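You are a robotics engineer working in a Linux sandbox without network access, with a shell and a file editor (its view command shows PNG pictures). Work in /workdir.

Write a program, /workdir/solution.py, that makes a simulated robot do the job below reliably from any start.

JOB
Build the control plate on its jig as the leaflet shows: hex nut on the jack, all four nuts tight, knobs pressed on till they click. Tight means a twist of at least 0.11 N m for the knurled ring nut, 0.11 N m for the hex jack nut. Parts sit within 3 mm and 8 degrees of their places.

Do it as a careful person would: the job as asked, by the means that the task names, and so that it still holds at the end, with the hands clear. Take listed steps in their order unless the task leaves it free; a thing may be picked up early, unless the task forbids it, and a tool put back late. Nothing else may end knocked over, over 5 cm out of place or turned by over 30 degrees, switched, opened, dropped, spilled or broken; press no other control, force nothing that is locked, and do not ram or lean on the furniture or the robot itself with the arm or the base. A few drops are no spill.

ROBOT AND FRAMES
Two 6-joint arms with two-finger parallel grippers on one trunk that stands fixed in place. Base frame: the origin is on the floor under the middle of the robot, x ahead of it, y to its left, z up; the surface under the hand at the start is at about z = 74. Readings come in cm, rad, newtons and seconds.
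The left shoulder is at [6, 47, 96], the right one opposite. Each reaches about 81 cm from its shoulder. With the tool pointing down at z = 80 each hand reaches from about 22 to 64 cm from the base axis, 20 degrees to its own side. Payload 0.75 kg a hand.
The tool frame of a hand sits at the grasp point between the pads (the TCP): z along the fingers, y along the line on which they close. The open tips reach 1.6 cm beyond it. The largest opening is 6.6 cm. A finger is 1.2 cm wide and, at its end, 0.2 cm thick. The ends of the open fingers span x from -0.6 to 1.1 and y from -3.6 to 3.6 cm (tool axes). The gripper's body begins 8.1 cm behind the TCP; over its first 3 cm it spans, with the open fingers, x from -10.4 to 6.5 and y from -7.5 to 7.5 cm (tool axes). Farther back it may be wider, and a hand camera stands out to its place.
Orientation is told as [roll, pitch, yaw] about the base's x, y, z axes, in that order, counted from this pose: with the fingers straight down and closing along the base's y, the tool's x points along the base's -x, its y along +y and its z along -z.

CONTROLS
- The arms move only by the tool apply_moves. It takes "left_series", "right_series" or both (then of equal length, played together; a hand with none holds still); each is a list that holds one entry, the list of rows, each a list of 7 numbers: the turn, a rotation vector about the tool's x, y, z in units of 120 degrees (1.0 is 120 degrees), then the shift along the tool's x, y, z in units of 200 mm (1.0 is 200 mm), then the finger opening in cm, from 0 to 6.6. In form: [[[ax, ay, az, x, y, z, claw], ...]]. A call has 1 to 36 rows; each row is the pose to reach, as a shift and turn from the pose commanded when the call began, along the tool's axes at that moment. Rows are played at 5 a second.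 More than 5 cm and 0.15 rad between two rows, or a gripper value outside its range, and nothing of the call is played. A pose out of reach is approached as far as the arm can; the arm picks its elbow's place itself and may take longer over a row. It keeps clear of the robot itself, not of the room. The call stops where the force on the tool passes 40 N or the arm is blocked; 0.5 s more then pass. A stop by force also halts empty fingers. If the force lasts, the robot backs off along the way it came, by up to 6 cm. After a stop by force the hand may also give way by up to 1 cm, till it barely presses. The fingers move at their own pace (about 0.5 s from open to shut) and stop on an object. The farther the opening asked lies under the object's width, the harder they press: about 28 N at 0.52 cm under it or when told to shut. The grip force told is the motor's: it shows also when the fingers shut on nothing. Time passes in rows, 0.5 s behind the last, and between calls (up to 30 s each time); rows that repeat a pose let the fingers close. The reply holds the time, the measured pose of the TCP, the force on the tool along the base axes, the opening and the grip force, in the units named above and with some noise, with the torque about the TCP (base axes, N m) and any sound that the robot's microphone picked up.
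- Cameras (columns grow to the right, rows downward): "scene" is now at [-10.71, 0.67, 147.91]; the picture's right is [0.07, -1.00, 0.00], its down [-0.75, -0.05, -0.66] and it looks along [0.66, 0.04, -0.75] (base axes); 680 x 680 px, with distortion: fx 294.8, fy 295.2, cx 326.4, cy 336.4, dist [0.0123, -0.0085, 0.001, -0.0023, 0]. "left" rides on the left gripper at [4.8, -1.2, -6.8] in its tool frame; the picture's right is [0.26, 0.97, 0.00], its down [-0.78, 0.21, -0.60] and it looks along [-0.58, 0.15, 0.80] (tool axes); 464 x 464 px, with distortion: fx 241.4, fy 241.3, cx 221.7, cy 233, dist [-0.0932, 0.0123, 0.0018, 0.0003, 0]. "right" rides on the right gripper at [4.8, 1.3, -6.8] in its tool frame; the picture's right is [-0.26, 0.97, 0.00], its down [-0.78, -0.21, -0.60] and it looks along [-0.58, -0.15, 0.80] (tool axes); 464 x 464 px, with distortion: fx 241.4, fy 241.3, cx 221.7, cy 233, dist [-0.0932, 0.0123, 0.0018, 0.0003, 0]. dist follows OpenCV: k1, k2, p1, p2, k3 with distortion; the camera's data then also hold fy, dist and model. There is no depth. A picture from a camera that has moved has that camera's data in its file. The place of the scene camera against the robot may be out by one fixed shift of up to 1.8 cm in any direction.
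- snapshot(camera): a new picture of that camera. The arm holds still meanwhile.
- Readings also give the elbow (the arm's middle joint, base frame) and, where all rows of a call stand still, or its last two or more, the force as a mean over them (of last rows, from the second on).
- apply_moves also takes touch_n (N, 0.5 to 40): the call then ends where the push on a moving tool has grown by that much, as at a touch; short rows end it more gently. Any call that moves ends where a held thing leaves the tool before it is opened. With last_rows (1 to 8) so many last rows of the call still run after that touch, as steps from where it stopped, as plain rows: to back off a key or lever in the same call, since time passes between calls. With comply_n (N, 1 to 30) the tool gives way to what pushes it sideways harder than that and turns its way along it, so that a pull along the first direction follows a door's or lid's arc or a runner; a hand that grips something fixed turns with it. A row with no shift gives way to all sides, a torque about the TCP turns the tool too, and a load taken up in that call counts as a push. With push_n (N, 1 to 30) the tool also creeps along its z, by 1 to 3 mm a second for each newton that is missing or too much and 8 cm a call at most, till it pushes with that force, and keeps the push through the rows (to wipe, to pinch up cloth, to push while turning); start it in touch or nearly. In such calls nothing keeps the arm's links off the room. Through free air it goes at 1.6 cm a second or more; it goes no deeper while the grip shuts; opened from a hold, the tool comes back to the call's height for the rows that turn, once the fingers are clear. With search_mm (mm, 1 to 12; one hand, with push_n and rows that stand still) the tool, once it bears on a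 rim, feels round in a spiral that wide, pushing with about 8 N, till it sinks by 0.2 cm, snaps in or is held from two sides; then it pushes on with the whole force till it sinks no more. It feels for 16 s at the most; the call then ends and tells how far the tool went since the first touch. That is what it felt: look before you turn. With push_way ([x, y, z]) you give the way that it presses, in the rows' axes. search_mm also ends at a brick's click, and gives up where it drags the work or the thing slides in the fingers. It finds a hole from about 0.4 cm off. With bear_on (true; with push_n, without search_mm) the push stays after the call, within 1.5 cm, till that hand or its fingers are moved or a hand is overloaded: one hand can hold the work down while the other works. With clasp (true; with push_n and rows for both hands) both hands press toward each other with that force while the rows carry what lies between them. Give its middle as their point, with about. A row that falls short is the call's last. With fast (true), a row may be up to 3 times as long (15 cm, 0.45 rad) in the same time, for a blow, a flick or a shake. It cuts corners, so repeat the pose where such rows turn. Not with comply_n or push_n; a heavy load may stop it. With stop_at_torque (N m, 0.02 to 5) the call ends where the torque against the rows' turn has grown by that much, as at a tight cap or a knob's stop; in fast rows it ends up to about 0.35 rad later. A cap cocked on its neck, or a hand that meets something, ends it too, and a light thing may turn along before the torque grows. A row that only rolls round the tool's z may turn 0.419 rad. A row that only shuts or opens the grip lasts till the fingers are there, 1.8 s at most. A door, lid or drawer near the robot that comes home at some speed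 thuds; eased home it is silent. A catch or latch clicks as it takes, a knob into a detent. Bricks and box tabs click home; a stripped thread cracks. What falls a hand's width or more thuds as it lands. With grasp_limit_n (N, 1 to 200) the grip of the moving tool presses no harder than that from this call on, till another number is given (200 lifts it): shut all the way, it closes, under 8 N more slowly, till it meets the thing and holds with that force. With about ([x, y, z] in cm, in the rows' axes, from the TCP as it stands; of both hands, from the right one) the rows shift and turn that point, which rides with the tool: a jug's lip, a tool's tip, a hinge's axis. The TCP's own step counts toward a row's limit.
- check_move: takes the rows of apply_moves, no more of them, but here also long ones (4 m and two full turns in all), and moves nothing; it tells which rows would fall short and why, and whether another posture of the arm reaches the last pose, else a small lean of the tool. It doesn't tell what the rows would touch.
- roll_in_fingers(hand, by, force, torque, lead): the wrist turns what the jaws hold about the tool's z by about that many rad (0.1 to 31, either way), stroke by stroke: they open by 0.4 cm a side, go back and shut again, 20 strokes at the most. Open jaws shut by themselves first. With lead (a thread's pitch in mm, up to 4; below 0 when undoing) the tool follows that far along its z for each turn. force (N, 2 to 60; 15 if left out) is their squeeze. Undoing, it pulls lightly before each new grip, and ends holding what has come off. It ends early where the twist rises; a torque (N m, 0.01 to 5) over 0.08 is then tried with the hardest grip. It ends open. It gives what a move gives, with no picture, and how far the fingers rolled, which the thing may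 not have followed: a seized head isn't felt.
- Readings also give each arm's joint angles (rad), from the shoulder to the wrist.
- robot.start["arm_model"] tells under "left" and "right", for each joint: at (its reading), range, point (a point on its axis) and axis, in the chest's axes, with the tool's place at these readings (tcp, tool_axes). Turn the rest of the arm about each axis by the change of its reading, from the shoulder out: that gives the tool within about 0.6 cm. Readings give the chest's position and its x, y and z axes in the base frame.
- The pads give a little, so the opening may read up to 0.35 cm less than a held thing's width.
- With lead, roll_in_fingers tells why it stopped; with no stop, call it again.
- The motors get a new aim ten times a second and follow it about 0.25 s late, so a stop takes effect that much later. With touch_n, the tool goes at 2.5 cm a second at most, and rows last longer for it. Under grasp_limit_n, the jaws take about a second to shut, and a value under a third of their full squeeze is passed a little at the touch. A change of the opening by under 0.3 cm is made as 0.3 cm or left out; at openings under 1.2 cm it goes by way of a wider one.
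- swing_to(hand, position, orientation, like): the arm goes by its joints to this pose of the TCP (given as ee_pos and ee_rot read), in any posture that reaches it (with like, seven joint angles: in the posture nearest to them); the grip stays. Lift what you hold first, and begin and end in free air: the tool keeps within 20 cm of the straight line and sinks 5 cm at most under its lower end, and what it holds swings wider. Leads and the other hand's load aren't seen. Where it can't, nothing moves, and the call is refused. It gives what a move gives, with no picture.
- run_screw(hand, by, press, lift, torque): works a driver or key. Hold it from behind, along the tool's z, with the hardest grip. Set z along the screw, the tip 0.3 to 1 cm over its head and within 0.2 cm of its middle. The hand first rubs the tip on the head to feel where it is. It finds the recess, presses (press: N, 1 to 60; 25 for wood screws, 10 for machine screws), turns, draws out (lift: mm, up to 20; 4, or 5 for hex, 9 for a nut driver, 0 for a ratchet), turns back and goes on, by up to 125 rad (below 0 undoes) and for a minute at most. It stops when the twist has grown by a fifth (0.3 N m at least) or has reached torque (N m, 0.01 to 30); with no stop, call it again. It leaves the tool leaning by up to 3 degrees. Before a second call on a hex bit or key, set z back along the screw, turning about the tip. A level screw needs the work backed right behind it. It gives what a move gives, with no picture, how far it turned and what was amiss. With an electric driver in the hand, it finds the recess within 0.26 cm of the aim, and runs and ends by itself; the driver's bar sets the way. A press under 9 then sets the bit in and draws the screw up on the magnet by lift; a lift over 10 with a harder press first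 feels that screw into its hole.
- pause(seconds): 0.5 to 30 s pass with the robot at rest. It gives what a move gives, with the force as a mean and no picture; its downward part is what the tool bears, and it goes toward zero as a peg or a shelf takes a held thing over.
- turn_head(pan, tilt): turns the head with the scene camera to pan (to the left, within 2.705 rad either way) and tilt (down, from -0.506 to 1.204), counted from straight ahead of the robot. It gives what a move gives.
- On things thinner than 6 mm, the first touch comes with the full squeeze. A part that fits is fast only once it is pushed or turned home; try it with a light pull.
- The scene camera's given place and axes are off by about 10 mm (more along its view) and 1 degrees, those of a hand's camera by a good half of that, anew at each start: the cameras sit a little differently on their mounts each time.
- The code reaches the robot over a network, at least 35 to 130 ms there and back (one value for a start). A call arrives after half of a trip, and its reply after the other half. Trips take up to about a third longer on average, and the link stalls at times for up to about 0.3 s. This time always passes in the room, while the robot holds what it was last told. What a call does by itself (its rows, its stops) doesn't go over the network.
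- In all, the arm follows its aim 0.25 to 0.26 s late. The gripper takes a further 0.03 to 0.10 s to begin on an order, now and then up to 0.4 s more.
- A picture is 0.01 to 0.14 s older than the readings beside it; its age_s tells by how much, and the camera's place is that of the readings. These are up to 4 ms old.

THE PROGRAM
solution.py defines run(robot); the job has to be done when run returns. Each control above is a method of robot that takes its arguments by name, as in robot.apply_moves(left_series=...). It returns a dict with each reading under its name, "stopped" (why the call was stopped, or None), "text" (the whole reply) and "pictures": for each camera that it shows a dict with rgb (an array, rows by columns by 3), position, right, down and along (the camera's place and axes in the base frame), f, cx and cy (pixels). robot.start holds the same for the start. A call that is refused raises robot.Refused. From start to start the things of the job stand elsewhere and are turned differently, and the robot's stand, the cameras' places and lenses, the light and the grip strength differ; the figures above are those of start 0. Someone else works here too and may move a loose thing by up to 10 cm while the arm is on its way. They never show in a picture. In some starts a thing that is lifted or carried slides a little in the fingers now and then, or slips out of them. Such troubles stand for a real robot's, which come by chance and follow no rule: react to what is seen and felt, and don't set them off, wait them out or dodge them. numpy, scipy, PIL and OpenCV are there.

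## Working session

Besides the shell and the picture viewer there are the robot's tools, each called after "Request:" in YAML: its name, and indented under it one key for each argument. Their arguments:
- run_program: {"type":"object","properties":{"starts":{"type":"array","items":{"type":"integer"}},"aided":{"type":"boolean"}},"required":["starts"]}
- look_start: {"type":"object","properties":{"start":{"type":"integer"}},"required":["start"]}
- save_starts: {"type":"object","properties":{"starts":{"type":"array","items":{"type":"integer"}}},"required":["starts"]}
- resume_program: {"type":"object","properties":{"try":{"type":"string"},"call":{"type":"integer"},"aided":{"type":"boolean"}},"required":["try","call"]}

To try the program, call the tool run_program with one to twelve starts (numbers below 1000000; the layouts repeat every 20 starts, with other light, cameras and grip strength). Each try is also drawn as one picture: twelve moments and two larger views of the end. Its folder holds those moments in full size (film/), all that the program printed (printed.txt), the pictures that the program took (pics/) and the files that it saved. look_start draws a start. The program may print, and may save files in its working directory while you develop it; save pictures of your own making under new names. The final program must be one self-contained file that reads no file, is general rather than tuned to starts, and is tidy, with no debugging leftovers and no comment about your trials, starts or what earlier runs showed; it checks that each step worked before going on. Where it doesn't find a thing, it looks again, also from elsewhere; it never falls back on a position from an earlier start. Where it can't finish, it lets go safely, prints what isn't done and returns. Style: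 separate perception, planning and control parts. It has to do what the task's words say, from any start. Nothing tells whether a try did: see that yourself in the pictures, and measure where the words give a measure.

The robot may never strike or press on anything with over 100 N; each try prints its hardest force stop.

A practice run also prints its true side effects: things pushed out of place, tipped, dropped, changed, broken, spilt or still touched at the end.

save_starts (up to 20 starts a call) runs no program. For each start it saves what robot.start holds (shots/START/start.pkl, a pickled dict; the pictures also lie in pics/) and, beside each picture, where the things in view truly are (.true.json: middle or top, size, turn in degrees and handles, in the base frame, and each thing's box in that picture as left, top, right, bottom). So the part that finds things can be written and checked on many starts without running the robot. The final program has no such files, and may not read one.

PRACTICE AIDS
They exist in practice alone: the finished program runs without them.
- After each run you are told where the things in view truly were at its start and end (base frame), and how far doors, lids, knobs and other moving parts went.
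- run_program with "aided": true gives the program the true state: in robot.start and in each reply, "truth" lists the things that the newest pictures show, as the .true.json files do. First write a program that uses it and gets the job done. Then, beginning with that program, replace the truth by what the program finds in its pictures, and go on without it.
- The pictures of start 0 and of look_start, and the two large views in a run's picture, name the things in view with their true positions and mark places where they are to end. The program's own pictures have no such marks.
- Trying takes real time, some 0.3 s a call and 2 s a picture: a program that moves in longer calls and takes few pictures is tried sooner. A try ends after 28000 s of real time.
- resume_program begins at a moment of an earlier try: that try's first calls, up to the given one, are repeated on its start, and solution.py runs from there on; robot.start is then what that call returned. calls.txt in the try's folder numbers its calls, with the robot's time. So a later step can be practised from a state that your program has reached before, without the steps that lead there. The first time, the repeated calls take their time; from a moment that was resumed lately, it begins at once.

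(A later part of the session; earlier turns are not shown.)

```bash
cd /workdir; cat src/0_dev.py src/1_geometry.py src/2_models.py
```

```text
def note(*a):
    import numpy as np
    def f(x):
        if isinstance(x,np.ndarray): return np.array2string(x,precision=3,suppress_small=True,max_line_width=250)
        if isinstance(x,(float,np.floating)): return f'{x:.3f}'
        return str(x)
    line=' '.join([f'[{CALLS[0]}]']+[f(x) for x in a])
    if LOG[0] is None: print(line)
    else: LOG[0].write(line+'\n'); LOG[0].flush()
CALLS=[0]; LOG=[None]
LAGS=[]
SHOWN=[None]
def SHOW(*a):
    if SHOWN[0]: SHOWN[0](*a)
CHECKS=[None]
def CHECK(*a):
    if CHECKS[0]: CHECKS[0](*a)
import collections
import functools
import itertools

import cv2
import numpy as np
from scipy.spatial import ConvexHull
from scipy.spatial.transform import Rotation

X_AXIS, Y_AXIS, UP = np.eye(3)
deg = np.radians
norm = np.linalg.norm


class Trouble(Exception):
    """A step did not work."""


# ============================================================ geometry

def turn(vector):
    return cv2.Rodrigues(np.asarray(vector, float).reshape(3, 1))[0]


def turn_vector(R):
    return Rotation.from_matrix(R).as_rotvec()


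def pose(position=(0, 0, 0), R=None):
    T = np.eye(4)
    T[:3, 3] = position
    if R is not None:
        T[:3, :3] = R
    return T


def upright(position, yaw=0.0):
    return pose(position, turn(UP * yaw))


def inverse(T):
    return pose(-T[:3, :3].T @ T[:3, 3], T[:3, :3].T)


def carry(T, points):
    return np.asarray(points, float) @ T[:3, :3].T + T[:3, 3]


def twist(step, pivot):
    """The motion that turns by step[3:] about pivot and shifts by step[:3]."""
    R = turn(step[3:])
    return pose(pivot - R @ pivot + step[:3], R)


def untwist(T, pivot):
    return np.r_[carry(T, pivot) - pivot, turn_vector(T[:3, :3])]


def shifted(T, shift):
    return pose(shift) @ T


def unit(v):
    return v / (norm(v, axis=-1, keepdims=True) + 1e-12)


def wrap(angle, period=2 * np.pi):
    return (angle + period / 2) % period - period / 2


def yaw_of(T):
    return np.arctan2(T[1, 0] - T[0, 1], T[0, 0] + T[1, 1])


def tilt_of(T):
    return np.arccos(np.clip(T[2, 2], -1, 1))


def circle(radius, x=0.0, y=0.0, sides=24):
    a = np.arange(sides) * 2 * np.pi / sides
    if sides > 6:
        radius *= 1 + (np.pi / sides) ** 2 / 3
    return np.c_[x + radius * np.cos(a), y + radius * np.sin(a)]


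def rectangle(x0, x1, y0, y1):
    return np.array([[x0, y0], [x1, y0], [x1, y1], [x0, y1]], float)


def level(outline, z):
    return np.c_[outline, np.full(len(outline), z)]


def fill(size, points):
    """A mask of the convex hull of (column, row) points."""
    hull = cv2.convexHull(np.rint(np.clip(points, -2000, 2000) * 16).astype(np.int32))
    return cv2.fillConvexPoly(np.zeros(size, np.uint8), hull, 1, shift=4) > 0


class Solid:
    """A convex body, with sample points along its edges and along rims drawn on its faces."""

    def __init__(self, corners, tone=None, step=0.25, rims=()):
        self.corners, self.tone, self.rims = np.asarray(corners, float), tone, rims
        hull = ConvexHull(self.corners)
        faces = hull.equations
        self.planes = faces[np.unique(faces.round(6), axis=0, return_index=True)[1]]
        self.middle = self.corners.mean(0)
        self.radius = norm(self.corners - self.middle, axis=1).max()
        edges = []
        for i, (simplex, neighbours) in enumerate(zip(hull.simplices, hull.neighbors)):
            for k, j in enumerate(neighbours):
                if i < j and faces[i, :3] @ faces[j, :3] < 0.99999:
                    edges.append((*self.corners[np.delete(simplex, k)], faces[i, :3], faces[j, :3]))
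        for rim, normal in rims:
            edges += [(a, b, normal, normal) for a, b in zip(rim, np.roll(rim, 1, 0))]
        points, spans, normals = [], [], []
        for a, b, n1, n2 in edges:
            count = max(1, int(norm(b - a) / step + 0.8))
            points += [a + (b - a) * (k + 0.5) / count for k in range(count)]
            spans += [(b - a) / count] * count
            normals += [(n1, n2)] * count
        self.points, self.spans, self.normals = map(np.array, (points, spans, normals))
        bend = (self.normals[:, 0] * self.normals[:, 1]).sum(1)
        self.sharp = (bend < 0.7) | (bend > 0.99999)

    def shows(self, eye):
        """Which edge samples are outline or crease as seen from eye."""
        front = np.einsum("nkj,nj->nk", self.normals, eye - self.points) > 0
        return (front[:, 0] != front[:, 1]) | (front[:, 0] & self.sharp)

    def entry(self, eye, points, margin=0.0):
        """The share of the way from eye to each point at which it enters the solid, else inf."""
        way = points - eye
        t = np.clip(way @ (self.middle - eye) / (way * way).sum(1), 0, 1)
        near = norm(eye + t[:, None] * way - self.middle, axis=1) < self.radius + 2 * margin + 0.02
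        share = np.full(len(points), np.inf)
        if near.any():
            rate = way[near] @ self.planes[:, :3].T
            t = -(self.planes[:, :3] @ eye + self.planes[:, 3] - margin) / np.where(rate == 0, 1e-12, rate)
            first, last = np.where(rate < 0, t, 0).max(1), np.where(rate >= 0, t, 1).min(1)
            share[near] = np.where(first < np.minimum(last, 1), first, np.inf)
        return share

    def distance(self, points):
        return (points @ self.planes[:, :3].T + self.planes[:, 3]).max(1)


def prism(outline, z0, z1, tone=None, holes=(), step=0.25, through=False):
    rims = [(level(h, z1), UP) for h in holes] + [(level(h, z0), -UP) for h in holes if through]
    return Solid(np.vstack([level(outline, z0), level(outline, z1)]), tone, step, rims)


def lathe(profile, tone, step=0.15):
    return Solid(np.vstack([level(circle(r), z) for r, z in profile]), tone, step)


class Shape:
    """A rigid body made of convex solids."""

    def __init__(self, solids):
        self.solids = solids
        self.points = np.vstack([s.points for s in solids])
        self.spans = np.vstack([s.spans for s in solids])
        self.corners = np.vstack([s.corners for s in solids])
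        self.middle = (self.corners.min(0) + self.corners.max(0)) / 2
        self.radius = norm(self.corners - self.middle, axis=1).max()

    def entries(self, eye, points, margin=0.0):
        return np.array([s.entry(eye, points, margin) for s in self.solids])

    def hides(self, eye, points, margin=0.0):
        way = unit(points - eye)
        near = norm(np.cross(way, self.middle - eye), axis=1) < self.radius + 2 * margin + 0.02
        hidden = np.zeros(len(points), bool)
        if near.any():
            hidden[near] = np.isfinite(self.entries(eye, points[near], margin)).any(0)
        return hidden

    def shows(self, eye):
        index = np.flatnonzero(np.concatenate([s.shows(eye) for s in self.solids]))
        return index[~self.hides(eye, self.points[index], -0.004)]

    def distance(self, points):
        return np.min([s.distance(points) for s in self.solids], axis=0)


# ============================================================ the station and its parts
# The work frame has its origin on the bench under the middle of the jig, x away from the robot.

BENCH_HEIGHT = 74.0
POST_Y = (6.3, 2.1, -2.1, -6.3)             # three pots and the jack
BLOCK_TOP, LOW_BLOCK_TOP, BOARD_TOP = 2.48, 1.64, 0.5
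POT_FLOOR, JACK_FLOOR = 1.8, 0.78
PLATE_SEAT, WASHER_SEAT, NUT_SEAT, KNOB_SEAT = 3.08, 3.28, 3.43, 4.03
BUSHING_TOP, SHAFT_TOP, PIN_TOP = 3.88, 4.98, 1.92
PLATE_STAND = np.array([12.0, 0.0, 1.7])
PEG_X = (-2.6, 1.8, 6.2, 10.6)
WASHER_PEG_Y, NUT_PEG_Y, PEG_TOP = -15.9, -21.5, 1.6
PEGS = [np.array([x, y, PEG_TOP]) for y in (WASHER_PEG_Y, NUT_PEG_Y) for x in PEG_X]
LEANING = pose((1.17, 0, -0.52), turn(Y_AXIS * deg(41)))     # a ring that leans on a peg
BENCH = (-20.0, 19.0)                       # from its front edge to the leaflets
LEAFLET_FOOT, LEAFLET_SLANT = 18.0, 0.65
BOARD = (-5.97, 13.97, -23.97, -13.03)


def jig_solids():
    screws = [circle(0.32, x, y, 12) for x in (-2.2, 2.2) for y in (-10.41, 10.41)]
    pockets = [circle(1.24, 0, y, 32) for y in POST_Y[:3]]
    socket = rectangle(-0.86, 0.86, POST_Y[3] - 1.01, POST_Y[3] + 1.01)
    pins = [prism(circle(0.12, -1.77, y + side, 8), BLOCK_TOP, 2.97, "brass")
            for y in POST_Y[:3] for side in (-1.05, 1.05)]
    return [prism(rectangle(-3.39, 3.39, -11.48, 11.48), 0, 0.77, "walnut", screws, 0.4),
            prism(rectangle(-2.59, 2.59, -4.2, 8.6), 0.77, BLOCK_TOP - 0.02, "walnut", pockets, 0.4),
            prism(rectangle(-1.97, 1.97, -8.58, -4.2), 0.77, LOW_BLOCK_TOP - 0.02, "walnut", [socket], 0.3),
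            *pins]


def board_solids():
    screws = [circle(0.32, x, y, 12) for x in (-5.3, 13.3) for y in (-23.29, -13.7)]
    solids = [prism(rectangle(*BOARD), 0, BOARD_TOP - 0.02, "wood", screws, 0.5)]
    for x in PEG_X:
        for y in (WASHER_PEG_Y, NUT_PEG_Y):
            solids += [prism(circle(0.58, x, y, 12), BOARD_TOP, PEG_TOP - 0.04, "wood", step=0.4),
                       prism(circle(0.27, x, y, 8), PEG_TOP - 0.04, PIN_TOP, "wood", step=0.4)]
    return solids


def pot_solids():
    lugs = [prism(rectangle(-2.49, -1.96, y - 0.145, y + 0.145), 0.9, 0.97, "brass", step=0.15)
            for y in (-0.52, 0, 0.52)]
    return [prism(circle(1.2, sides=32), 0, 1.08, "steel"),
            prism(circle(0.82), 1.08, 1.28, "steel"),
            lathe([(0.447, 1.28), (0.447, 1.9), (0.3, 2.08)], "steel"),
            prism(circle(0.275, sides=16), 2.08, 3.18, "brass", step=0.15),
            prism(rectangle(-1.96, -0.8, -0.79, 0.79), 0.9, 1.03, "orange", step=0.15), *lugs]


def jack_solids():
    return [prism(rectangle(-0.78, 0.78, -0.93, 0.93), 0, 2.09, "black", step=0.15),
            prism(circle(0.795), 2.09, 2.2, "steel"),
            lathe([(0.445, 2.2), (0.445, 2.85), (0.34, 3.05)], "steel"),
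            prism(circle(0.275, sides=16), 3.0, 3.1, "black")]


def plate_solids():
    a = np.linspace(0, np.pi, 17)
    end = np.c_[1.8 * np.cos(a), 7.6 + 1.8 * np.sin(a)]
    holes = [circle(0.48, 0, y, 16) for y in POST_Y] + [circle(0.18, 0, y, 10) for y in (-8.51, 8.51)]
    return [prism(np.vstack([end, -end]), 0, 0.2, "steel", holes, 0.4, through=True)]


def ring_solids(outline, hole, height, tone):
    return [prism(outline, 0, height, tone, [circle(hole, sides=20)], 0.15, through=True)]


class Kind:
    """A sort of part: its shape, where the finger tips take it and how it may be turned."""

    def __init__(self, name, solids, grip_width, grip_height, leeway, easy_lean, period=None):
        self.name, self.shape = name, Shape(solids)
        self.grip_width, self.grip_height = grip_width, grip_height
        self.leeway = leeway            # how much higher the tips may take it, or let it go
        self.easy_lean = deg(easy_lean)
        self.period = period            # turn after which it looks the same; None if round
        self.height = self.shape.corners[:, 2].max()
        self.falls = []                 # how it may lie on a level top when it has toppled


class Part:
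    """A part at pose T; score tells how well it was seen, and from how far."""

    def __init__(self, kind, T, score=0.0, distance=0.0):
        self.kind, self.T, self.score, self.distance = kind, T, score, distance
        self.turned = 0.0               # how far a nut has been screwed on

    @property
    def middle(self):
        return carry(self.T, UP * self.kind.height / 2)

    @property
    def body(self):
        return self.kind.shape, self.T


class Relief:
    """The height of the highest thing over each cell of the bench."""

    CELL, CORNER, SIZE = 0.15, np.array([-30.0, -50.0]), (480, 700)

    def __init__(self, bodies=()):
        self.grid = np.zeros(self.SIZE, np.float32)
        for shape, T in bodies:
            for solid in shape.solids:
                corners = carry(T, solid.corners)
                cells = (corners[:, :2] - self.CORNER) / self.CELL
                low = np.maximum(cells.min(0).astype(int), 0)
                patch = self.grid[low[0]:max(0, int(cells[:, 0].max()) + 2), low[1]:max(0, int(cells[:, 1].max()) + 2)]
                if patch.size:
                    np.maximum(patch, fill(patch.shape, (cells - low)[:, ::-1]) * corners[:, 2].max(), out=patch)

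    @classmethod
    def cells(cls, points):
        index = np.clip(np.rint((points[..., :2] - cls.CORNER) / cls.CELL).astype(int), 0, np.array(cls.SIZE) - 1)
        return index[..., 0], index[..., 1]

    def at(self, points):
        return self.grid[self.cells(points)]


STATION = Shape(jig_solids() + board_solids())
STAND = Shape([prism(rectangle(10.4, 13.6, -8.55, 8.55), 0, 0.2, "wood", step=0.5),
               prism(rectangle(11.2, 12.8, -7.6, 7.6), 0.2, 1.7, "wood", step=0.5)])
PLATFORM = Shape([prism(rectangle(0, 20, -45, 45), 0, 82.9, step=20)])      # the robot's own, in the base frame
FIXTURES = [(STATION, np.eye(4)), (STAND, np.eye(4))]
POT = Kind("pot", pot_solids(), 0.89, 1.48, 0.1, 16, 2 * np.pi)
JACK = Kind("jack", jack_solids(), 0.89, 2.4, 0.1, 16, np.pi)
PLATE = Kind("plate", plate_solids(), 3.6, -0.65, 0.75, 30, np.pi)
WASHER = Kind("washer", ring_solids(circle(0.89, sides=32), 0.48, 0.15, "brass"), 1.78, -0.12, 0.22, 20)
RING_NUT = Kind("ring nut", ring_solids(circle(0.83, sides=32), 0.45, 0.4, "black"), 1.66, -0.05, 0.2, 22)
HEX_NUT = Kind("hex nut", ring_solids(circle(0.866, sides=6), 0.46, 0.4, "steel"), 1.6, -0.05, 0.2, 22, np.pi / 3)
KNOB = Kind("knob", [lathe(((0.98, 0), (0.98, 1.45), (0.7, 1.67), (0.3, 1.79)), "cream")], 1.96, 0.35, 0.5, 20)
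RINGS, TALL_PARTS = (WASHER, RING_NUT, HEX_NUT), (POT, JACK, KNOB)
NUTS = (RING_NUT, HEX_NUT)


class Step:
    """One part's way onto the jig, told by the heights of its underside."""

    def __init__(self, kind, y, gate, release, rest, slack, tilt):
        self.kind, self.y = kind, y
        self.gate = gate                # where it may catch on a rim
        self.release = release          # where it is let go
        self.rest = rest                # where it then comes to rest
        self.slack, self.tilt = slack, deg(tilt)    # how much higher, and how tilted, it may be seen there

    def pose(self, z, yaw=0.0):
        return upright((0, self.y, z), yaw)

    def covers(self, other):
        return self.rest > other.rest and (self.y == other.y or PLATE in (self.kind, other.kind))


# The leaflet's stages, in their order; within a stage the order is free.
STAGES = ([Step(POT, y, BLOCK_TOP, POT_FLOOR, POT_FLOOR, 0.16, 3) for y in POST_Y[:3]],
          [Step(JACK, POST_Y[3], LOW_BLOCK_TOP, JACK_FLOOR, JACK_FLOOR, 0.16, 3.5)],
          [Step(PLATE, 0, SHAFT_TOP, 3.4, PLATE_SEAT, 0.14, 2.5)],
          [Step(WASHER, y, SHAFT_TOP, 3.65, WASHER_SEAT, 0.2, 7) for y in POST_Y[:3]]
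          + [Step(WASHER, POST_Y[3], BUSHING_TOP, 3.55, WASHER_SEAT, 0.2, 7)],
          [Step(RING_NUT, y, SHAFT_TOP, 3.95, 3.85, 0.35, 15) for y in (POST_Y[1], POST_Y[2], POST_Y[0])]
          + [Step(HEX_NUT, POST_Y[3], None, 3.75, 3.9, 0.25, 10)],
          [Step(KNOB, y, SHAFT_TOP, 4.25, KNOB_SEAT, 0.5, 10) for y in POST_Y[:3]])

# The hand, in its tool frame.
TIP_Z, TIP_X0, TIP_X1 = 1.55, -0.1, 0.87
TIP = np.array([(TIP_X0 + TIP_X1) / 2, 0, TIP_Z])
FINGER_END = np.array([(TIP_X1, 0, TIP_Z), (TIP_X0, 0, TIP_Z), (TIP_X1, 0.21, TIP_Z), (TIP_X0, 0.21, TIP_Z),
                       (1.68, 0.39, -2.5), (-1.56, 0.39, -2.5), (1.68, 1.99, -2.5), (-1.56, 1.2, -2.5)])
FINGER_ROOT = np.vstack([FINGER_END[4:], [(3.4, 0.7, -5.5), (3.4, 3.2, -5.5), (-2.6, 0.7, -5.5), (-2.6, 2.6, -5.5),
                                          (2.0, 0.8, -8.1), (2.0, 3.2, -8.1), (-2.6, 0.8, -8.1), (-2.6, 3.2, -8.1)]])
HAND_BODY = Shape([prism(rectangle(-2.8, 3.0, -7.5, 7.5), -13, -8.1, step=1.5),
                   prism(rectangle(3.0, 6.5, -2.8, 2.8), -11, -6.6, step=1.5),
                   prism(rectangle(-10.4, -2.8, -2.6, 2.6), -13, -8.1, step=1.5)])
FINGER = Shape([Solid(FINGER_END, "black", 0.12), Solid(FINGER_ROOT, "black", 1.0)])
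OTHER_FINGER = Shape([Solid(s.corners * [1, -1, 1], "black", step) for s, step in zip(FINGER.solids, (0.12, 1.0))])


def fingers_at(tool, opening):
    """Both fingers as (shape, pose)."""
    return [(FINGER, tool @ pose((0, opening / 2, 0))), (OTHER_FINGER, tool @ pose((0, -opening / 2, 0)))]
```

```bash
cd /workdir; cat src/3_view.py src/4_find.py
```

```text
# ============================================================ perception: fitting shapes to a picture

class View:
    """One picture with its camera."""

    def __init__(self, picture):
        self.rgb = picture["rgb"]
        self.focal = np.array([picture["f"], picture.get("fy", picture["f"])])
        self.centre = np.array([picture["cx"], picture["cy"]])
        self.lens = np.array(picture.get("dist", np.zeros(5)), float)
        axes = np.c_[picture["right"], picture["down"], picture["along"]]
        self.told = pose(picture["position"], Rotation.from_matrix(axes).as_matrix())
        self.T = self.told.copy()
        self.size = np.array(self.rgb.shape[1::-1])
        self.placed = False             # whether the station has confirmed the camera's pose
        self.screens = []               # (shape, pose) of what may stand in front of anything
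        self.soft = cv2.GaussianBlur(self.rgb.astype(np.float32), (0, 0), 0.7)
        self.image = self.soft @ np.float32([[0.33, 1, 0], [0.34, -1, 0.8], [0.33, 0, -0.8]])
        light = self.image[..., 0]
        self.light = cv2.GaussianBlur(light, (0, 0), 2) + 0.25 * np.percentile(light, 70)
        self.slopes = [cv2.Sobel(self.image, -1, *d) / 8 / self.light[..., None] for d in ((1, 0), (0, 1))]

    @property
    def eye(self):
        return self.T[:3, 3]

    def pixels(self, points):
        local = (points - self.eye) @ self.T[:3, :3]
        p = local[..., :2] / np.maximum(local[..., 2:], 0.1)
        r2 = np.minimum((p * p).sum(-1, keepdims=True), 6)
        k1, k2, p1, p2, k3 = self.lens
        bent = p * (1 + r2 * (k1 + r2 * (k2 + r2 * k3)))
        bent += 2 * p[..., :1] * p[..., 1:] * [p1, p2] + (r2 + 2 * p * p) * [p2, p1]
        return bent * self.focal + self.centre

    def rays(self, pixels):
        seen = (np.asarray(pixels, float) - self.centre) / self.focal
        p = cv2.undistortPointsIter(seen.reshape(-1, 1, 2), np.eye(3), self.lens, None, None, (3, 30, 1e-7))[:, 0]
        return unit(np.c_[p, np.ones(len(p))] @ self.T[:3, :3].T)

    def ground(self, pixels, z):
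        rays = self.rays(pixels)
        return self.eye + rays * (z - self.eye[2]) / np.minimum(rays[:, 2:], -1e-3)

    def read(self, image, pixels):
        grid = pixels.reshape(len(pixels), -1, 2).astype(np.float32)
        values = cv2.remap(image, grid, None, cv2.INTER_LINEAR, borderMode=cv2.BORDER_REPLICATE)
        return values.reshape(pixels.shape[:-1] + image.shape[2:])

    def sees(self, points, others=(), margin=0.06):
        """Which points lie in the picture with nothing in front of them."""
        pixels = self.pixels(points)
        free = ((pixels > 4) & (pixels < self.size - 5)).all(1)
        for group, slack in ((self.screens, margin), (others, -0.004)):
            for shape, T in group:
                if free.any():
                    back = inverse(T)
                    free[free] = ~shape.hides(carry(back, self.eye), carry(back, points[free]), slack)
        return free

    def visible(self, shape, T, others=()):
        index = shape.shows(carry(inverse(T), self.eye))
        return index[self.sees(carry(T, shape.points[index]), others)]

    def trace(self, shape, T, index):
        """Place, pixel, normal in the picture and weight of the given edge samples."""
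        points = carry(T, shape.points[index])
        pixels = self.pixels(points)
        run = (self.pixels(points + 0.1 * shape.spans[index] @ T[:3, :3].T) - pixels) * 10
        return points, pixels, unit(run[:, ::-1] * [-1, 1]), np.minimum(norm(run, axis=1) / 2.5, 1)

    def crispness(self, pixels, normals):
        """How clearly an edge runs across the normals at these pixels, from -1 to 1."""
        gx, gy = (self.read(slope, pixels) for slope in self.slopes)
        nx, ny = normals[..., :1], normals[..., 1:]
        across, along = norm(gx * nx + gy * ny, axis=-1), norm(gy * nx - gx * ny, axis=-1)
        return (across - along) / (across + along + 0.05)

    def nearest_edges(self, pixels, normals, reach):
        """Offset along each normal to the most likely edge, and the trust in it from 0 to 1."""
        span = max(2, np.ceil(2 * reach)) + 1
        t = np.arange(-span, span + 0.01, 0.5)
        line = pixels[:, None] + t[:, None] * normals[:, None]
        side = (normals[:, ::-1] * [-1, 1])[:, None]
        profile = sum(self.read(self.image, line + k * side) for k in (-1, 0, 1)) / 3
        slope = norm(profile[:, 2:] - profile[:, :-2], axis=2)
        before, here, after = slope[:, :-2], slope[:, 1:-1], slope[:, 2:]
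        peak = (here > before) & (here >= after)
        offset = t[2:-2] + peak * 0.25 * (before - after) / np.minimum(before - 2 * here + after, -1e-6)
        contrast = (here / self.read(self.light, pixels)[:, None]) ** 2
        trust = peak * contrast / (contrast + 0.04 ** 2) * np.exp(-0.5 * (offset / reach) ** 2)
        best = np.arange(len(pixels)), trust.argmax(1)
        return offset[best], trust[best]

    def leverage(self, points, normals, pivot):
        """Pixels moved along the normals for each unit of a twist about pivot."""
        here = self.pixels(points)
        rate = np.stack([((self.pixels(points + 1e-3 * e) - here) * normals).sum(1) for e in np.eye(3)], 1) * 1e3
        return np.c_[rate, np.cross(points - pivot, rate)]


class Fit:
    """A fitted pose T, the share of its outline found, how much outline that is, and what it tells."""

    def __init__(self, T, score=0.0, amount=0.0, information=np.zeros((6, 6))):
        self.T, self.score, self.amount, self.information = T, score, amount, information


FINE = (2, 1.5, 1, 0.8, 0.8)
WIDE = (5, 4, 3, 3) + FINE


def loose(sideways, height, tilt, yaw):
    """The covariance of a twist that is known this well."""
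    return np.diag(np.square([sideways, sideways, height, tilt, tilt, yaw]))


def fit_shape(view, shape, expected, spread, pivot, others=(), reaches=FINE, start=None, keep=None):
    """Fit the edges of a shape; spread is the covariance of a twist of its expected pose about pivot."""
    T = expected if start is None else start
    prior = np.linalg.inv(spread)
    step = untwist(T @ inverse(expected), pivot)
    for k, reach in enumerate(reaches):
        if k % 3 == 0:
            index = view.visible(shape, T, others)
            index = index if keep is None else index[keep[index]]
            if len(index) < 6:
                return Fit(T)
        points, pixels, normals, weight = view.trace(shape, T, index)
        offset, trust = view.nearest_edges(pixels, normals, reach)
        J = view.leverage(points, normals, pivot + step[:3])
        weighted = J.T * trust * weight / (0.5 + reach / 2) ** 2
        information = weighted @ J
        step = step + np.linalg.solve(information + prior, weighted @ offset - prior @ step)
        T = twist(step, pivot) @ expected
    return Fit(T, trust @ weight / weight.sum(), weight.sum(), information)


def best_shift(view, pixels, normals, weight, radius, step=1.5):
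    """The shift in the picture that lays a traced outline best on edges, and how well."""
    thinned = np.diff(np.floor(np.r_[0, np.cumsum(weight)] * min(1, 250 / weight.sum()))) > 0
    if thinned.sum() < 5:
        return np.zeros(2), 0.0
    grid = np.arange(-np.ceil(radius / step), np.ceil(radius / step) + 1) * step
    shifts = np.stack(np.meshgrid(grid, grid), -1).reshape(-1, 2)
    scores = view.crispness(pixels[thinned, None] + shifts, normals[thinned, None]).mean(0)
    return shifts[scores.argmax()], scores.max()


def swing_onto(view, shape, T, radius, rolls=(0,), others=()):
    """Swing a shape about the eye until its outline lies on edges."""
    index = view.visible(shape, T, others)
    if len(index) < 6:
        return T
    middle = carry(T, shape.points[index].mean(0))
    sight = unit(middle - view.eye)
    rolled = [twist(np.r_[0, 0, 0, sight * roll], view.eye) @ T for roll in rolls]
    tries = [best_shift(view, *view.trace(shape, R, index)[1:], radius) for R in rolled]
    best = int(np.argmax([score for _, score in tries]))
    ray = view.rays(view.pixels(middle) + tries[best][0])[0]
    return twist(np.r_[0, 0, 0, np.cross(sight, ray)], view.eye) @ rolled[best]



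# ============================================================ perception: finding the station and the parts

def colour_cues(rgb):
    """Logarithms of brightness, redness and blueness."""
    r, g, b = np.moveaxis(np.log(rgb + 6), -1, 0)
    return np.stack([(r + g + b) / 3, r - g, b - g], -1)


def best_oblong(values, cell, half_size, yaws):
    """Where on a grid an oblong holds the highest values against its rim: contrast, index and turn."""
    span = np.arange(-int(16 / cell), int(16 / cell) + 1) * cell
    grid, found = np.stack(np.broadcast_arrays(span[:, None], span, 0), -1), []
    for yaw in yaws:
        outside = (abs(grid @ turn(UP * yaw))[..., :2] - half_size).max(-1)
        inside, rim = outside < 0, (outside > 0.8) & (outside < 3)
        scores = cv2.filter2D(values, -1, (inside / inside.sum() - 2 * rim / rim.sum()).astype(np.float32))
        found.append((scores.max(), np.unravel_index(scores.argmax(), scores.shape), yaw))
    return max(found)


def find_station(view):
    """Rough pose of the work frame from a picture whose camera is given in the base frame, or None."""
    x, y = np.arange(15, 85, 0.25), np.arange(-55, 55, 0.25)
    points = np.stack(np.broadcast_arrays(x[:, None], y, BENCH_HEIGHT + 1.2), -1)
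    pixels = view.pixels(points)
    light, red, blue = np.moveaxis(colour_cues(view.read(view.soft, pixels)), -1, 0)
    inside = ((pixels > 0) & (pixels < view.size)).all(-1)
    bench = inside & (red - blue > 0.3) & (light > np.percentile(light, 50))
    if bench.sum() < 2000:
        return None
    darker, redder = np.median(light[bench]) - light, red - np.median(red[bench])
    walnut = (np.clip(redder / 0.15, 0, 1) * np.clip(darker / 0.3, 0, 1) * inside).astype(np.float32)
    contrast, index, yaw = best_oblong(walnut, 0.25, (3.5, 11.5), deg(np.arange(-40, 41, 4)))
    if contrast < 0.35:
        return None
    found = upright(points[index] - UP * 1.2, yaw)
    return fit_shape(view, STATION, found, loose(0.7, 0.01, 0.001, 0.05), found[:3, 3], reaches=(3, 3) + FINE).T


# The colour cues of each material against the bench: lit, shaded and, if it shines, glinting.
TONES = {"wood": ((0, 0, 0), (-0.4, 0.01, -0.02)),
         "walnut": ((-0.55, 0.22, 0.12), (-1.2, 0.26, 0.05)),
         "steel": ((0.15, -0.17, 0.31), (-0.25, -0.09, 0.17)),
         "cream": ((0.33, -0.14, 0.22), (-0.25, -0.04, 0.07)),
         "black": ((-0.9, -0.07, 0.16), (-1.3, 0.07, -0.05), (-0.55, -0.16, 0.3)),
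         "orange": ((-0.37, 0.27, -0.05), (-0.9, 0.3, -0.15)),
         "brass": ((-0.18, 0.01, -0.25), (-0.5, 0.1, -0.45), (0.15, -0.07, -0.18), (0.35, -0.17, 0.03))}
TONE_NAMES = list(TONES)
CUE_SCALE = np.float32([0.3, 0.06, 0.08])


def paint(view, shape, T):
    """The corner pixel of a patch round a shape, and the index of the tone at each of its pixels, else -1."""
    pixels = view.pixels(carry(T, shape.corners))
    corner = np.clip(pixels.min(0) - 1, -40, view.size).astype(int)
    size = np.clip(pixels.max(0) + 2, corner + 1, view.size + 40).astype(int) - corner
    patch = np.full(size[::-1], -1, np.int8)
    eye = carry(inverse(T), view.eye)
    for solid in sorted(shape.solids, key=lambda s: -norm(s.middle - eye)):
        mask = fill(patch.shape, view.pixels(carry(T, solid.corners)) - corner)
        if len(shape.solids) == 1 and solid.rims:
            rims = [fill(patch.shape, view.pixels(carry(T, rim)) - corner) for rim, _ in solid.rims]
            mask &= np.sum(rims, axis=0) < 2
        patch[mask] = TONE_NAMES.index(solid.tone)
    return corner, patch


class Colours:
    """How badly each tone fits each pixel of a view, and how odd the pixel is where only known things stand."""

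    def __init__(self, view, bodies):
        self.view, cues = view, colour_cues(view.soft)
        self.size = cues.shape[:2]
        self.clear = ~self.covered(view.screens, 9)
        bench = self.clear & (cues[..., 1] - cues[..., 2] > 0.3) & (cues[..., 0] > np.percentile(cues[..., 0], 45))
        middle = np.median(cues[bench], axis=0) if bench.any() else cues.mean((0, 1))
        local = middle.astype(np.float32)
        for reach in ((0.7, 0.16, 0.1), (0.5, 0.06, 0.06)):
            weight = (self.clear & (abs(cues - local) < reach).all(-1)).astype(np.float32)[..., None]
            small = cv2.resize(np.dstack([cues * weight, weight]), None, fx=0.125, fy=0.125, interpolation=cv2.INTER_AREA)
            small = cv2.GaussianBlur(small, (0, 0), 2.5)
            local = cv2.resize(np.float32((small[..., :3] + 0.01 * middle) / (small[..., 3:] + 0.01)), self.size[::-1])
        cues = (cues - local) / CUE_SCALE
        self.misfit = np.array([np.log1p(np.min([((cues - np.float32(t) / CUE_SCALE) ** 2).sum(-1) for t in tones], 0))
                                for tones in TONES.values()])
        self.clear[[0, -1]] = self.clear[:, [0, -1]] = False
        self.misfit *= self.clear
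        self.odd = self.misfit[0].copy()
        self.expect(bodies)

    def covered(self, bodies, width, tone=None):
        mask = np.zeros(self.size, np.uint8)
        for shape, T in bodies:
            for solid in shape.solids:
                corners = carry(T, solid.corners)
                if tone in (None, solid.tone):
                    along = np.vstack([corners, carry(T, solid.points[::4])])
                    along = along[(along - self.view.eye) @ self.view.T[:3, 2] > 1]
                    if len(along) > 2:
                        mask |= fill(self.size, self.view.pixels(along))
        return cv2.dilate(mask, np.ones((width, width), np.uint8)) > 0

    def expect(self, bodies):
        """Count the colours of these bodies as nothing odd."""
        for tone in {solid.tone for shape, _ in bodies for solid in shape.solids} - {"wood"}:
            mask = self.covered(bodies, 5, tone)
            self.odd[mask] = np.minimum(self.odd[mask], np.maximum(self.misfit[TONE_NAMES.index(tone)][mask] - 0.7, 0))

    def spots(self, centre, reach, z):
        """Pixels of odd blobs of a small part's size round a place, the oddest first."""
        span = np.arange(-reach - 2, reach + 2, 0.2)
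        points = np.stack(np.broadcast_arrays(centre[0] + span[:, None], centre[1] + span, z), -1)
        pixels = self.view.pixels(points)
        odd = self.view.read(np.minimum(self.odd, 3), pixels)
        blob = cv2.GaussianBlur(odd, (0, 0), 2.5) - cv2.GaussianBlur(odd, (0, 0), 7)
        peaks = (blob == cv2.dilate(blob, np.ones((9, 9), np.uint8))) & (blob > 0.3)
        peaks &= ((pixels > 8) & (pixels < self.view.size - 8)).all(-1) & (norm(points - self.view.eye, axis=-1) < 46)
        peaks &= (norm(points[..., :2] - centre[:2], axis=-1) < reach) & on_bench(points)
        peaks &= cv2.GaussianBlur(odd, (0, 0), 10) < 1.35
        return pixels[peaks][np.argsort(-blob[peaks])][:24]

    def match(self, shape, T, radius):
        """The pose at the same height that explains most oddness: oddness explained, share explained, pose."""
        corner, patch = paint(self.view, shape, T)
        pivot = carry(T, shape.middle)
        scale = self.view.focal[0] / norm(pivot - self.view.eye)
        rim = int(0.35 * scale + 1.5)
        patch = np.pad(patch, rim, constant_values=-1)
        near = cv2.dilate((patch >= 0).astype(np.uint8), np.ones((2 * rim + 1,) * 2, np.uint8)) > 0
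        stride = max(1, int(0.17 * scale + 0.5))
        rows, columns = np.array(np.nonzero(near[::stride, ::stride])) * stride
        tones, rows, columns = patch[rows, columns], rows + corner[1] - rim, columns + corner[0] - rim
        if (tones >= 0).sum() < 6:
            return 0.0, 0.0, T
        grid = np.arange(-int(radius * scale / stride), int(radius * scale / stride) + 1) * stride
        shifts = np.stack(np.meshgrid(grid, grid), -1).reshape(-1, 2)
        index = np.clip(rows + shifts[:, 1:], 0, self.size[0] - 1) * self.size[1] \
            + np.clip(columns + shifts[:, :1], 0, self.size[1] - 1)
        inside = index[:, tones >= 0]
        gain = (self.odd.take(inside) - self.misfit.take(inside + tones[tones >= 0].astype(int) * self.odd.size)).sum(1)
        best = gain.argmax()
        odd = self.odd.take(index[best]).sum() + 0.2 * len(tones)
        moved = self.view.ground((self.view.pixels(pivot) + shifts[best])[None], pivot[2])[0]
        return gain[best] * (stride / scale) ** 2, gain[best] / odd, shifted(T, moved - pivot)

    def vouch(self, part, others):
        """Where a part would change the colour: the share of that area that has its colour, and the area."""
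        corner, patch = paint(self.view, *part.body)
        scale = self.view.focal[0] / norm(part.middle - self.view.eye)
        stride = max(1, int(np.sqrt((patch >= 0).sum() / 500)))
        pixels = np.argwhere(patch[::stride, ::stride] >= 0)[:, ::-1] * stride + corner
        pixels = pixels[((pixels >= 0) & (pixels < self.view.size)).all(1)]
        pixels = pixels[self.clear[pixels[:, 1], pixels[:, 0]]]
        if not len(pixels):
            return 0.0, 0.0
        ends = self.view.eye + 80 * self.view.rays(pixels)
        with_it, without = (first_tones(self.view.eye, ends, bodies) for bodies in (others + [part.body], others))
        columns, rows = pixels.T
        votes = (self.misfit[with_it, rows, columns] < self.misfit[without, rows, columns])[with_it != without]
        return votes.sum() / max(1, len(votes)), len(votes) * (stride / scale) ** 2


def first_tones(eye, ends, bodies):
    """The index of the tone that is met first on each way from the eye to an end."""
    nearest, tones = np.full(len(ends), np.inf), np.zeros(len(ends), int)
    for shape, T in bodies:
        back = inverse(T)
        for solid, entry in zip(shape.solids, shape.entries(carry(back, eye), carry(back, ends))):
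            tones[entry < nearest] = TONE_NAMES.index(solid.tone)
            nearest = np.minimum(nearest, entry)
    return tones


def on_bench(points):
    return (points[..., 0] > BENCH[0]) & (points[..., 0] < BENCH[1])


class Supports:
    """The level tops on which a loose part may rest."""

    def __init__(self, bodies):
        self.relief = Relief(bodies)
        heights, counts = np.unique(self.relief.grid.round(2), return_counts=True)
        self.levels = [float(z) for z in heights[counts * Relief.CELL ** 2 > 12]]

    def bears(self, point, z):
        return (abs(self.relief.at(point + level(circle(0.7, sides=8), 0)) - z) < 0.03).sum() >= 3

    def admits(self, shape, T):
        """Whether a shape has room in this pose."""
        points = carry(T, shape.middle + (np.vstack([shape.corners, shape.middle]) - shape.middle) * [0.65, 0.65, 1])
        return (points[:, 2] > self.relief.at(points) - 0.3).all()


def best_rests(colours, supports, pixel, kind, toppled):
    """The matches of the ways in which a part of a kind may rest at a pixel."""
    view, shape, matches = colours.view, kind.shape, []
    for rest in [np.eye(4)] + kind.falls * toppled:
        period = kind.period if rest[2, 2] > 0.99 else 2 * np.pi
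        middle = carry(rest, shape.middle)
        for z in supports.levels:
            point = view.ground(pixel[None], z + middle[2])[0]
            if not supports.bears(point, z):
                continue
            tries = [colours.match(shape, upright(point, yaw) @ pose(-middle) @ rest, 1.1)
                     for yaw in np.arange(0, period or 0.1, deg(45))]
            tries.sort(key=lambda match: -match[0])
            for best in tries[:2]:
                if period and best[1] > 0 and best[0] > 0.7 * tries[0][0]:
                    pivot = carry(best[2], shape.middle)
                    best = max([best] + [colours.match(shape, twist(np.r_[0, 0, 0, UP * yaw], pivot) @ best[2], 0.35)
                                         for yaw in deg([-15, 15])], key=lambda match: match[0])
                if supports.admits(shape, best[2]):
                    matches.append(best)
            if kind is JACK and len(tries) > 2:
                matches.append(colours.match(shape, tries[0][2] @ upright((0, 0, 0), np.pi / 2), 0.35))
    if kind in RINGS:
        point = view.ground(pixel[None], PEG_TOP)[0]
        peg = min(PEGS, key=lambda p: norm(p - point))
        if norm(peg - point) < 2.5:
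            for rest, period in ((np.eye(4), kind.period), (LEANING, 2 * np.pi)):
                poses = [upright(peg, yaw) @ rest for yaw in np.arange(0, period or 0.1, deg(15))]
                poses = [T for T in poses if norm(view.ground(pixel[None], T[2, 3])[0] - T[:3, 3]) < 1.2]
                matches += sorted((colours.match(shape, T, 0.2) for T in poses), key=lambda match: -match[0])[:1]
    return matches


def refit(view, part, spread, others=(), reaches=WIDE, swing=0.0, shift=0):
    """A part fitted to the edges in a view, sought up to shift pixels away and turned by up to swing."""
    shape = part.kind.shape
    start = swing_onto(view, shape, part.T, shift, others=others) if shift else None
    fit = fit_shape(view, shape, part.T, spread, part.middle, others, reaches, start)
    index = view.visible(shape, fit.T, others) if swing and part.kind.period else ()
    if len(index) > 6:
        def crispness(T):
            _, pixels, normals, weight = view.trace(shape, T, index)
            return view.crispness(pixels, normals) @ weight

        yaw = max(np.arange(-swing, swing + 0.01, 0.03), key=lambda yaw: crispness(fit.T @ upright((0, 0, 0), yaw)))
        if abs(yaw) > 0.025:
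            start = fit.T @ upright((0, 0, 0), yaw)
            turned = part.T @ upright((0, 0, 0), yaw_of(inverse(part.T) @ start))
            fit = max(fit, fit_shape(view, shape, turned, spread, part.middle, others, start=start), key=lambda f: f.score)
    return Part(part.kind, fit.T, fit.score, norm(fit.T[:3, 3] - view.eye))


def settled(relief, T):
    """The pose in which the plate rests on a relief when it is lowered from a pose."""
    x, y = np.linspace(-1.7, 1.7, 18), np.linspace(-8.6, 8.6, 60)
    points = carry(T, np.stack(np.broadcast_arrays(x[:, None], y, 0), -1).reshape(-1, 3))[:, :2]
    planes = ConvexHull(np.vstack([level(points, relief.at(points)), level(points, -1)])).equations
    planes = planes[planes[:, 2] > 0.3]
    heights = -(planes[:, :2] @ T[:2, 3] + planes[:, 3]) / planes[:, 2]
    return pose([*T[:2, 3], heights.min()], turn(np.cross(UP, planes[heights.argmin(), :3])) @ turn(UP * yaw_of(T)))


def find_plate(view, centre, reach, bodies):
    """The plate, in a list, if a view shows it loose round a place."""
    colours, relief, parts = Colours(view, bodies), Relief(bodies), []
    steel = np.clip(colours.odd - colours.misfit[TONE_NAMES.index("steel")], 0, 1)
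    span = np.arange(-reach - 10, reach + 10, 0.3)
    for z in (0.4, 1.9, 4):
        points = np.stack(np.broadcast_arrays(centre[0] + span[:, None], centre[1] + span, z), -1)
        values = view.read(steel, view.pixels(points)) * on_bench(points + 2 * X_AXIS)
        contrast, index, yaw = best_oblong(values, 0.3, (1.7, 9.0), deg(np.arange(-90, 90, 4)))
        if contrast > 0.25:
            part = Part(PLATE, upright(points[index], yaw))
            for _ in range(2):
                rest = settled(relief, part.T)
                rest[:3, 3] = view.ground(view.pixels(part.T[:3, 3])[None], rest[2, 3])[0]
                part = refit(view, Part(PLATE, rest), loose(0.4, 0.1, 0.03, 0.04), bodies, (6, 5) + WIDE, shift=10)
            note('plate', z, contrast, part.score, part.T[:3, 3], np.degrees(turn_vector(part.T[:3, :3])), settled(relief, part.T)[2, 3])
            part.edges = part.score
            parts.append(part)
    parts = [part for part in parts if part.score > 0.66 and on_bench(part.middle)]
    return sorted(parts, key=lambda part: -part.score)[:1]


def find_parts(view, kinds, centre, reach, bodies, toppled=False):
    """The loose parts of some kinds that a view shows round a place, beside the known bodies."""
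    colours, supports, parts = Colours(view, bodies), Supports(bodies), []
    for pixel in colours.spots(centre, reach, 1.0):
        x, y = np.rint(pixel).astype(int)
        half = int(view.focal[0] / norm(view.ground(pixel[None], 1.0) - view.eye)) + 1
        if colours.odd[max(y - half, 0):y + half, max(x - half, 0):x + half].mean() < 0.35:
            continue
        matches = [(gain, Part(kind, T)) for kind in kinds
                   for gain, share, T in best_rests(colours, supports, pixel, kind, toppled) if share > 0.1]
        matches.sort(key=lambda match: -match[0])
        best, value = None, 0
        for gain, part in matches[:4]:
            if gain < 0.6 * matches[0][0]:
                break
            tilt = 0.002 if tilt_of(part.T) < 0.01 else 0.08
            part = refit(view, part, loose(0.25, 0.01 + tilt, tilt, 0.2), bodies + [p.body for p in parts], (3, 2) + FINE, 0.42)
            gain, share, _ = colours.match(*part.body, 0)
            if gain * part.score ** 2 > value and (part.T[2, 3] > 0.8 or supports.admits(*part.body)):
                best, value = part, gain * part.score ** 2
                best.share, best.gain, best.edges = share, gain, part.score
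        if best:
            best.vis = view.sees(carry(best.T, best.kind.shape.corners[::2]), margin=0.1).mean()
            best.score = (best.share + best.edges) * best.vis
            if best.score > 0.6 and best.edges > (0.53 if best.kind is KNOB else 0.47):
                parts.append(best)
                colours.expect([best.body])
    return parts
```

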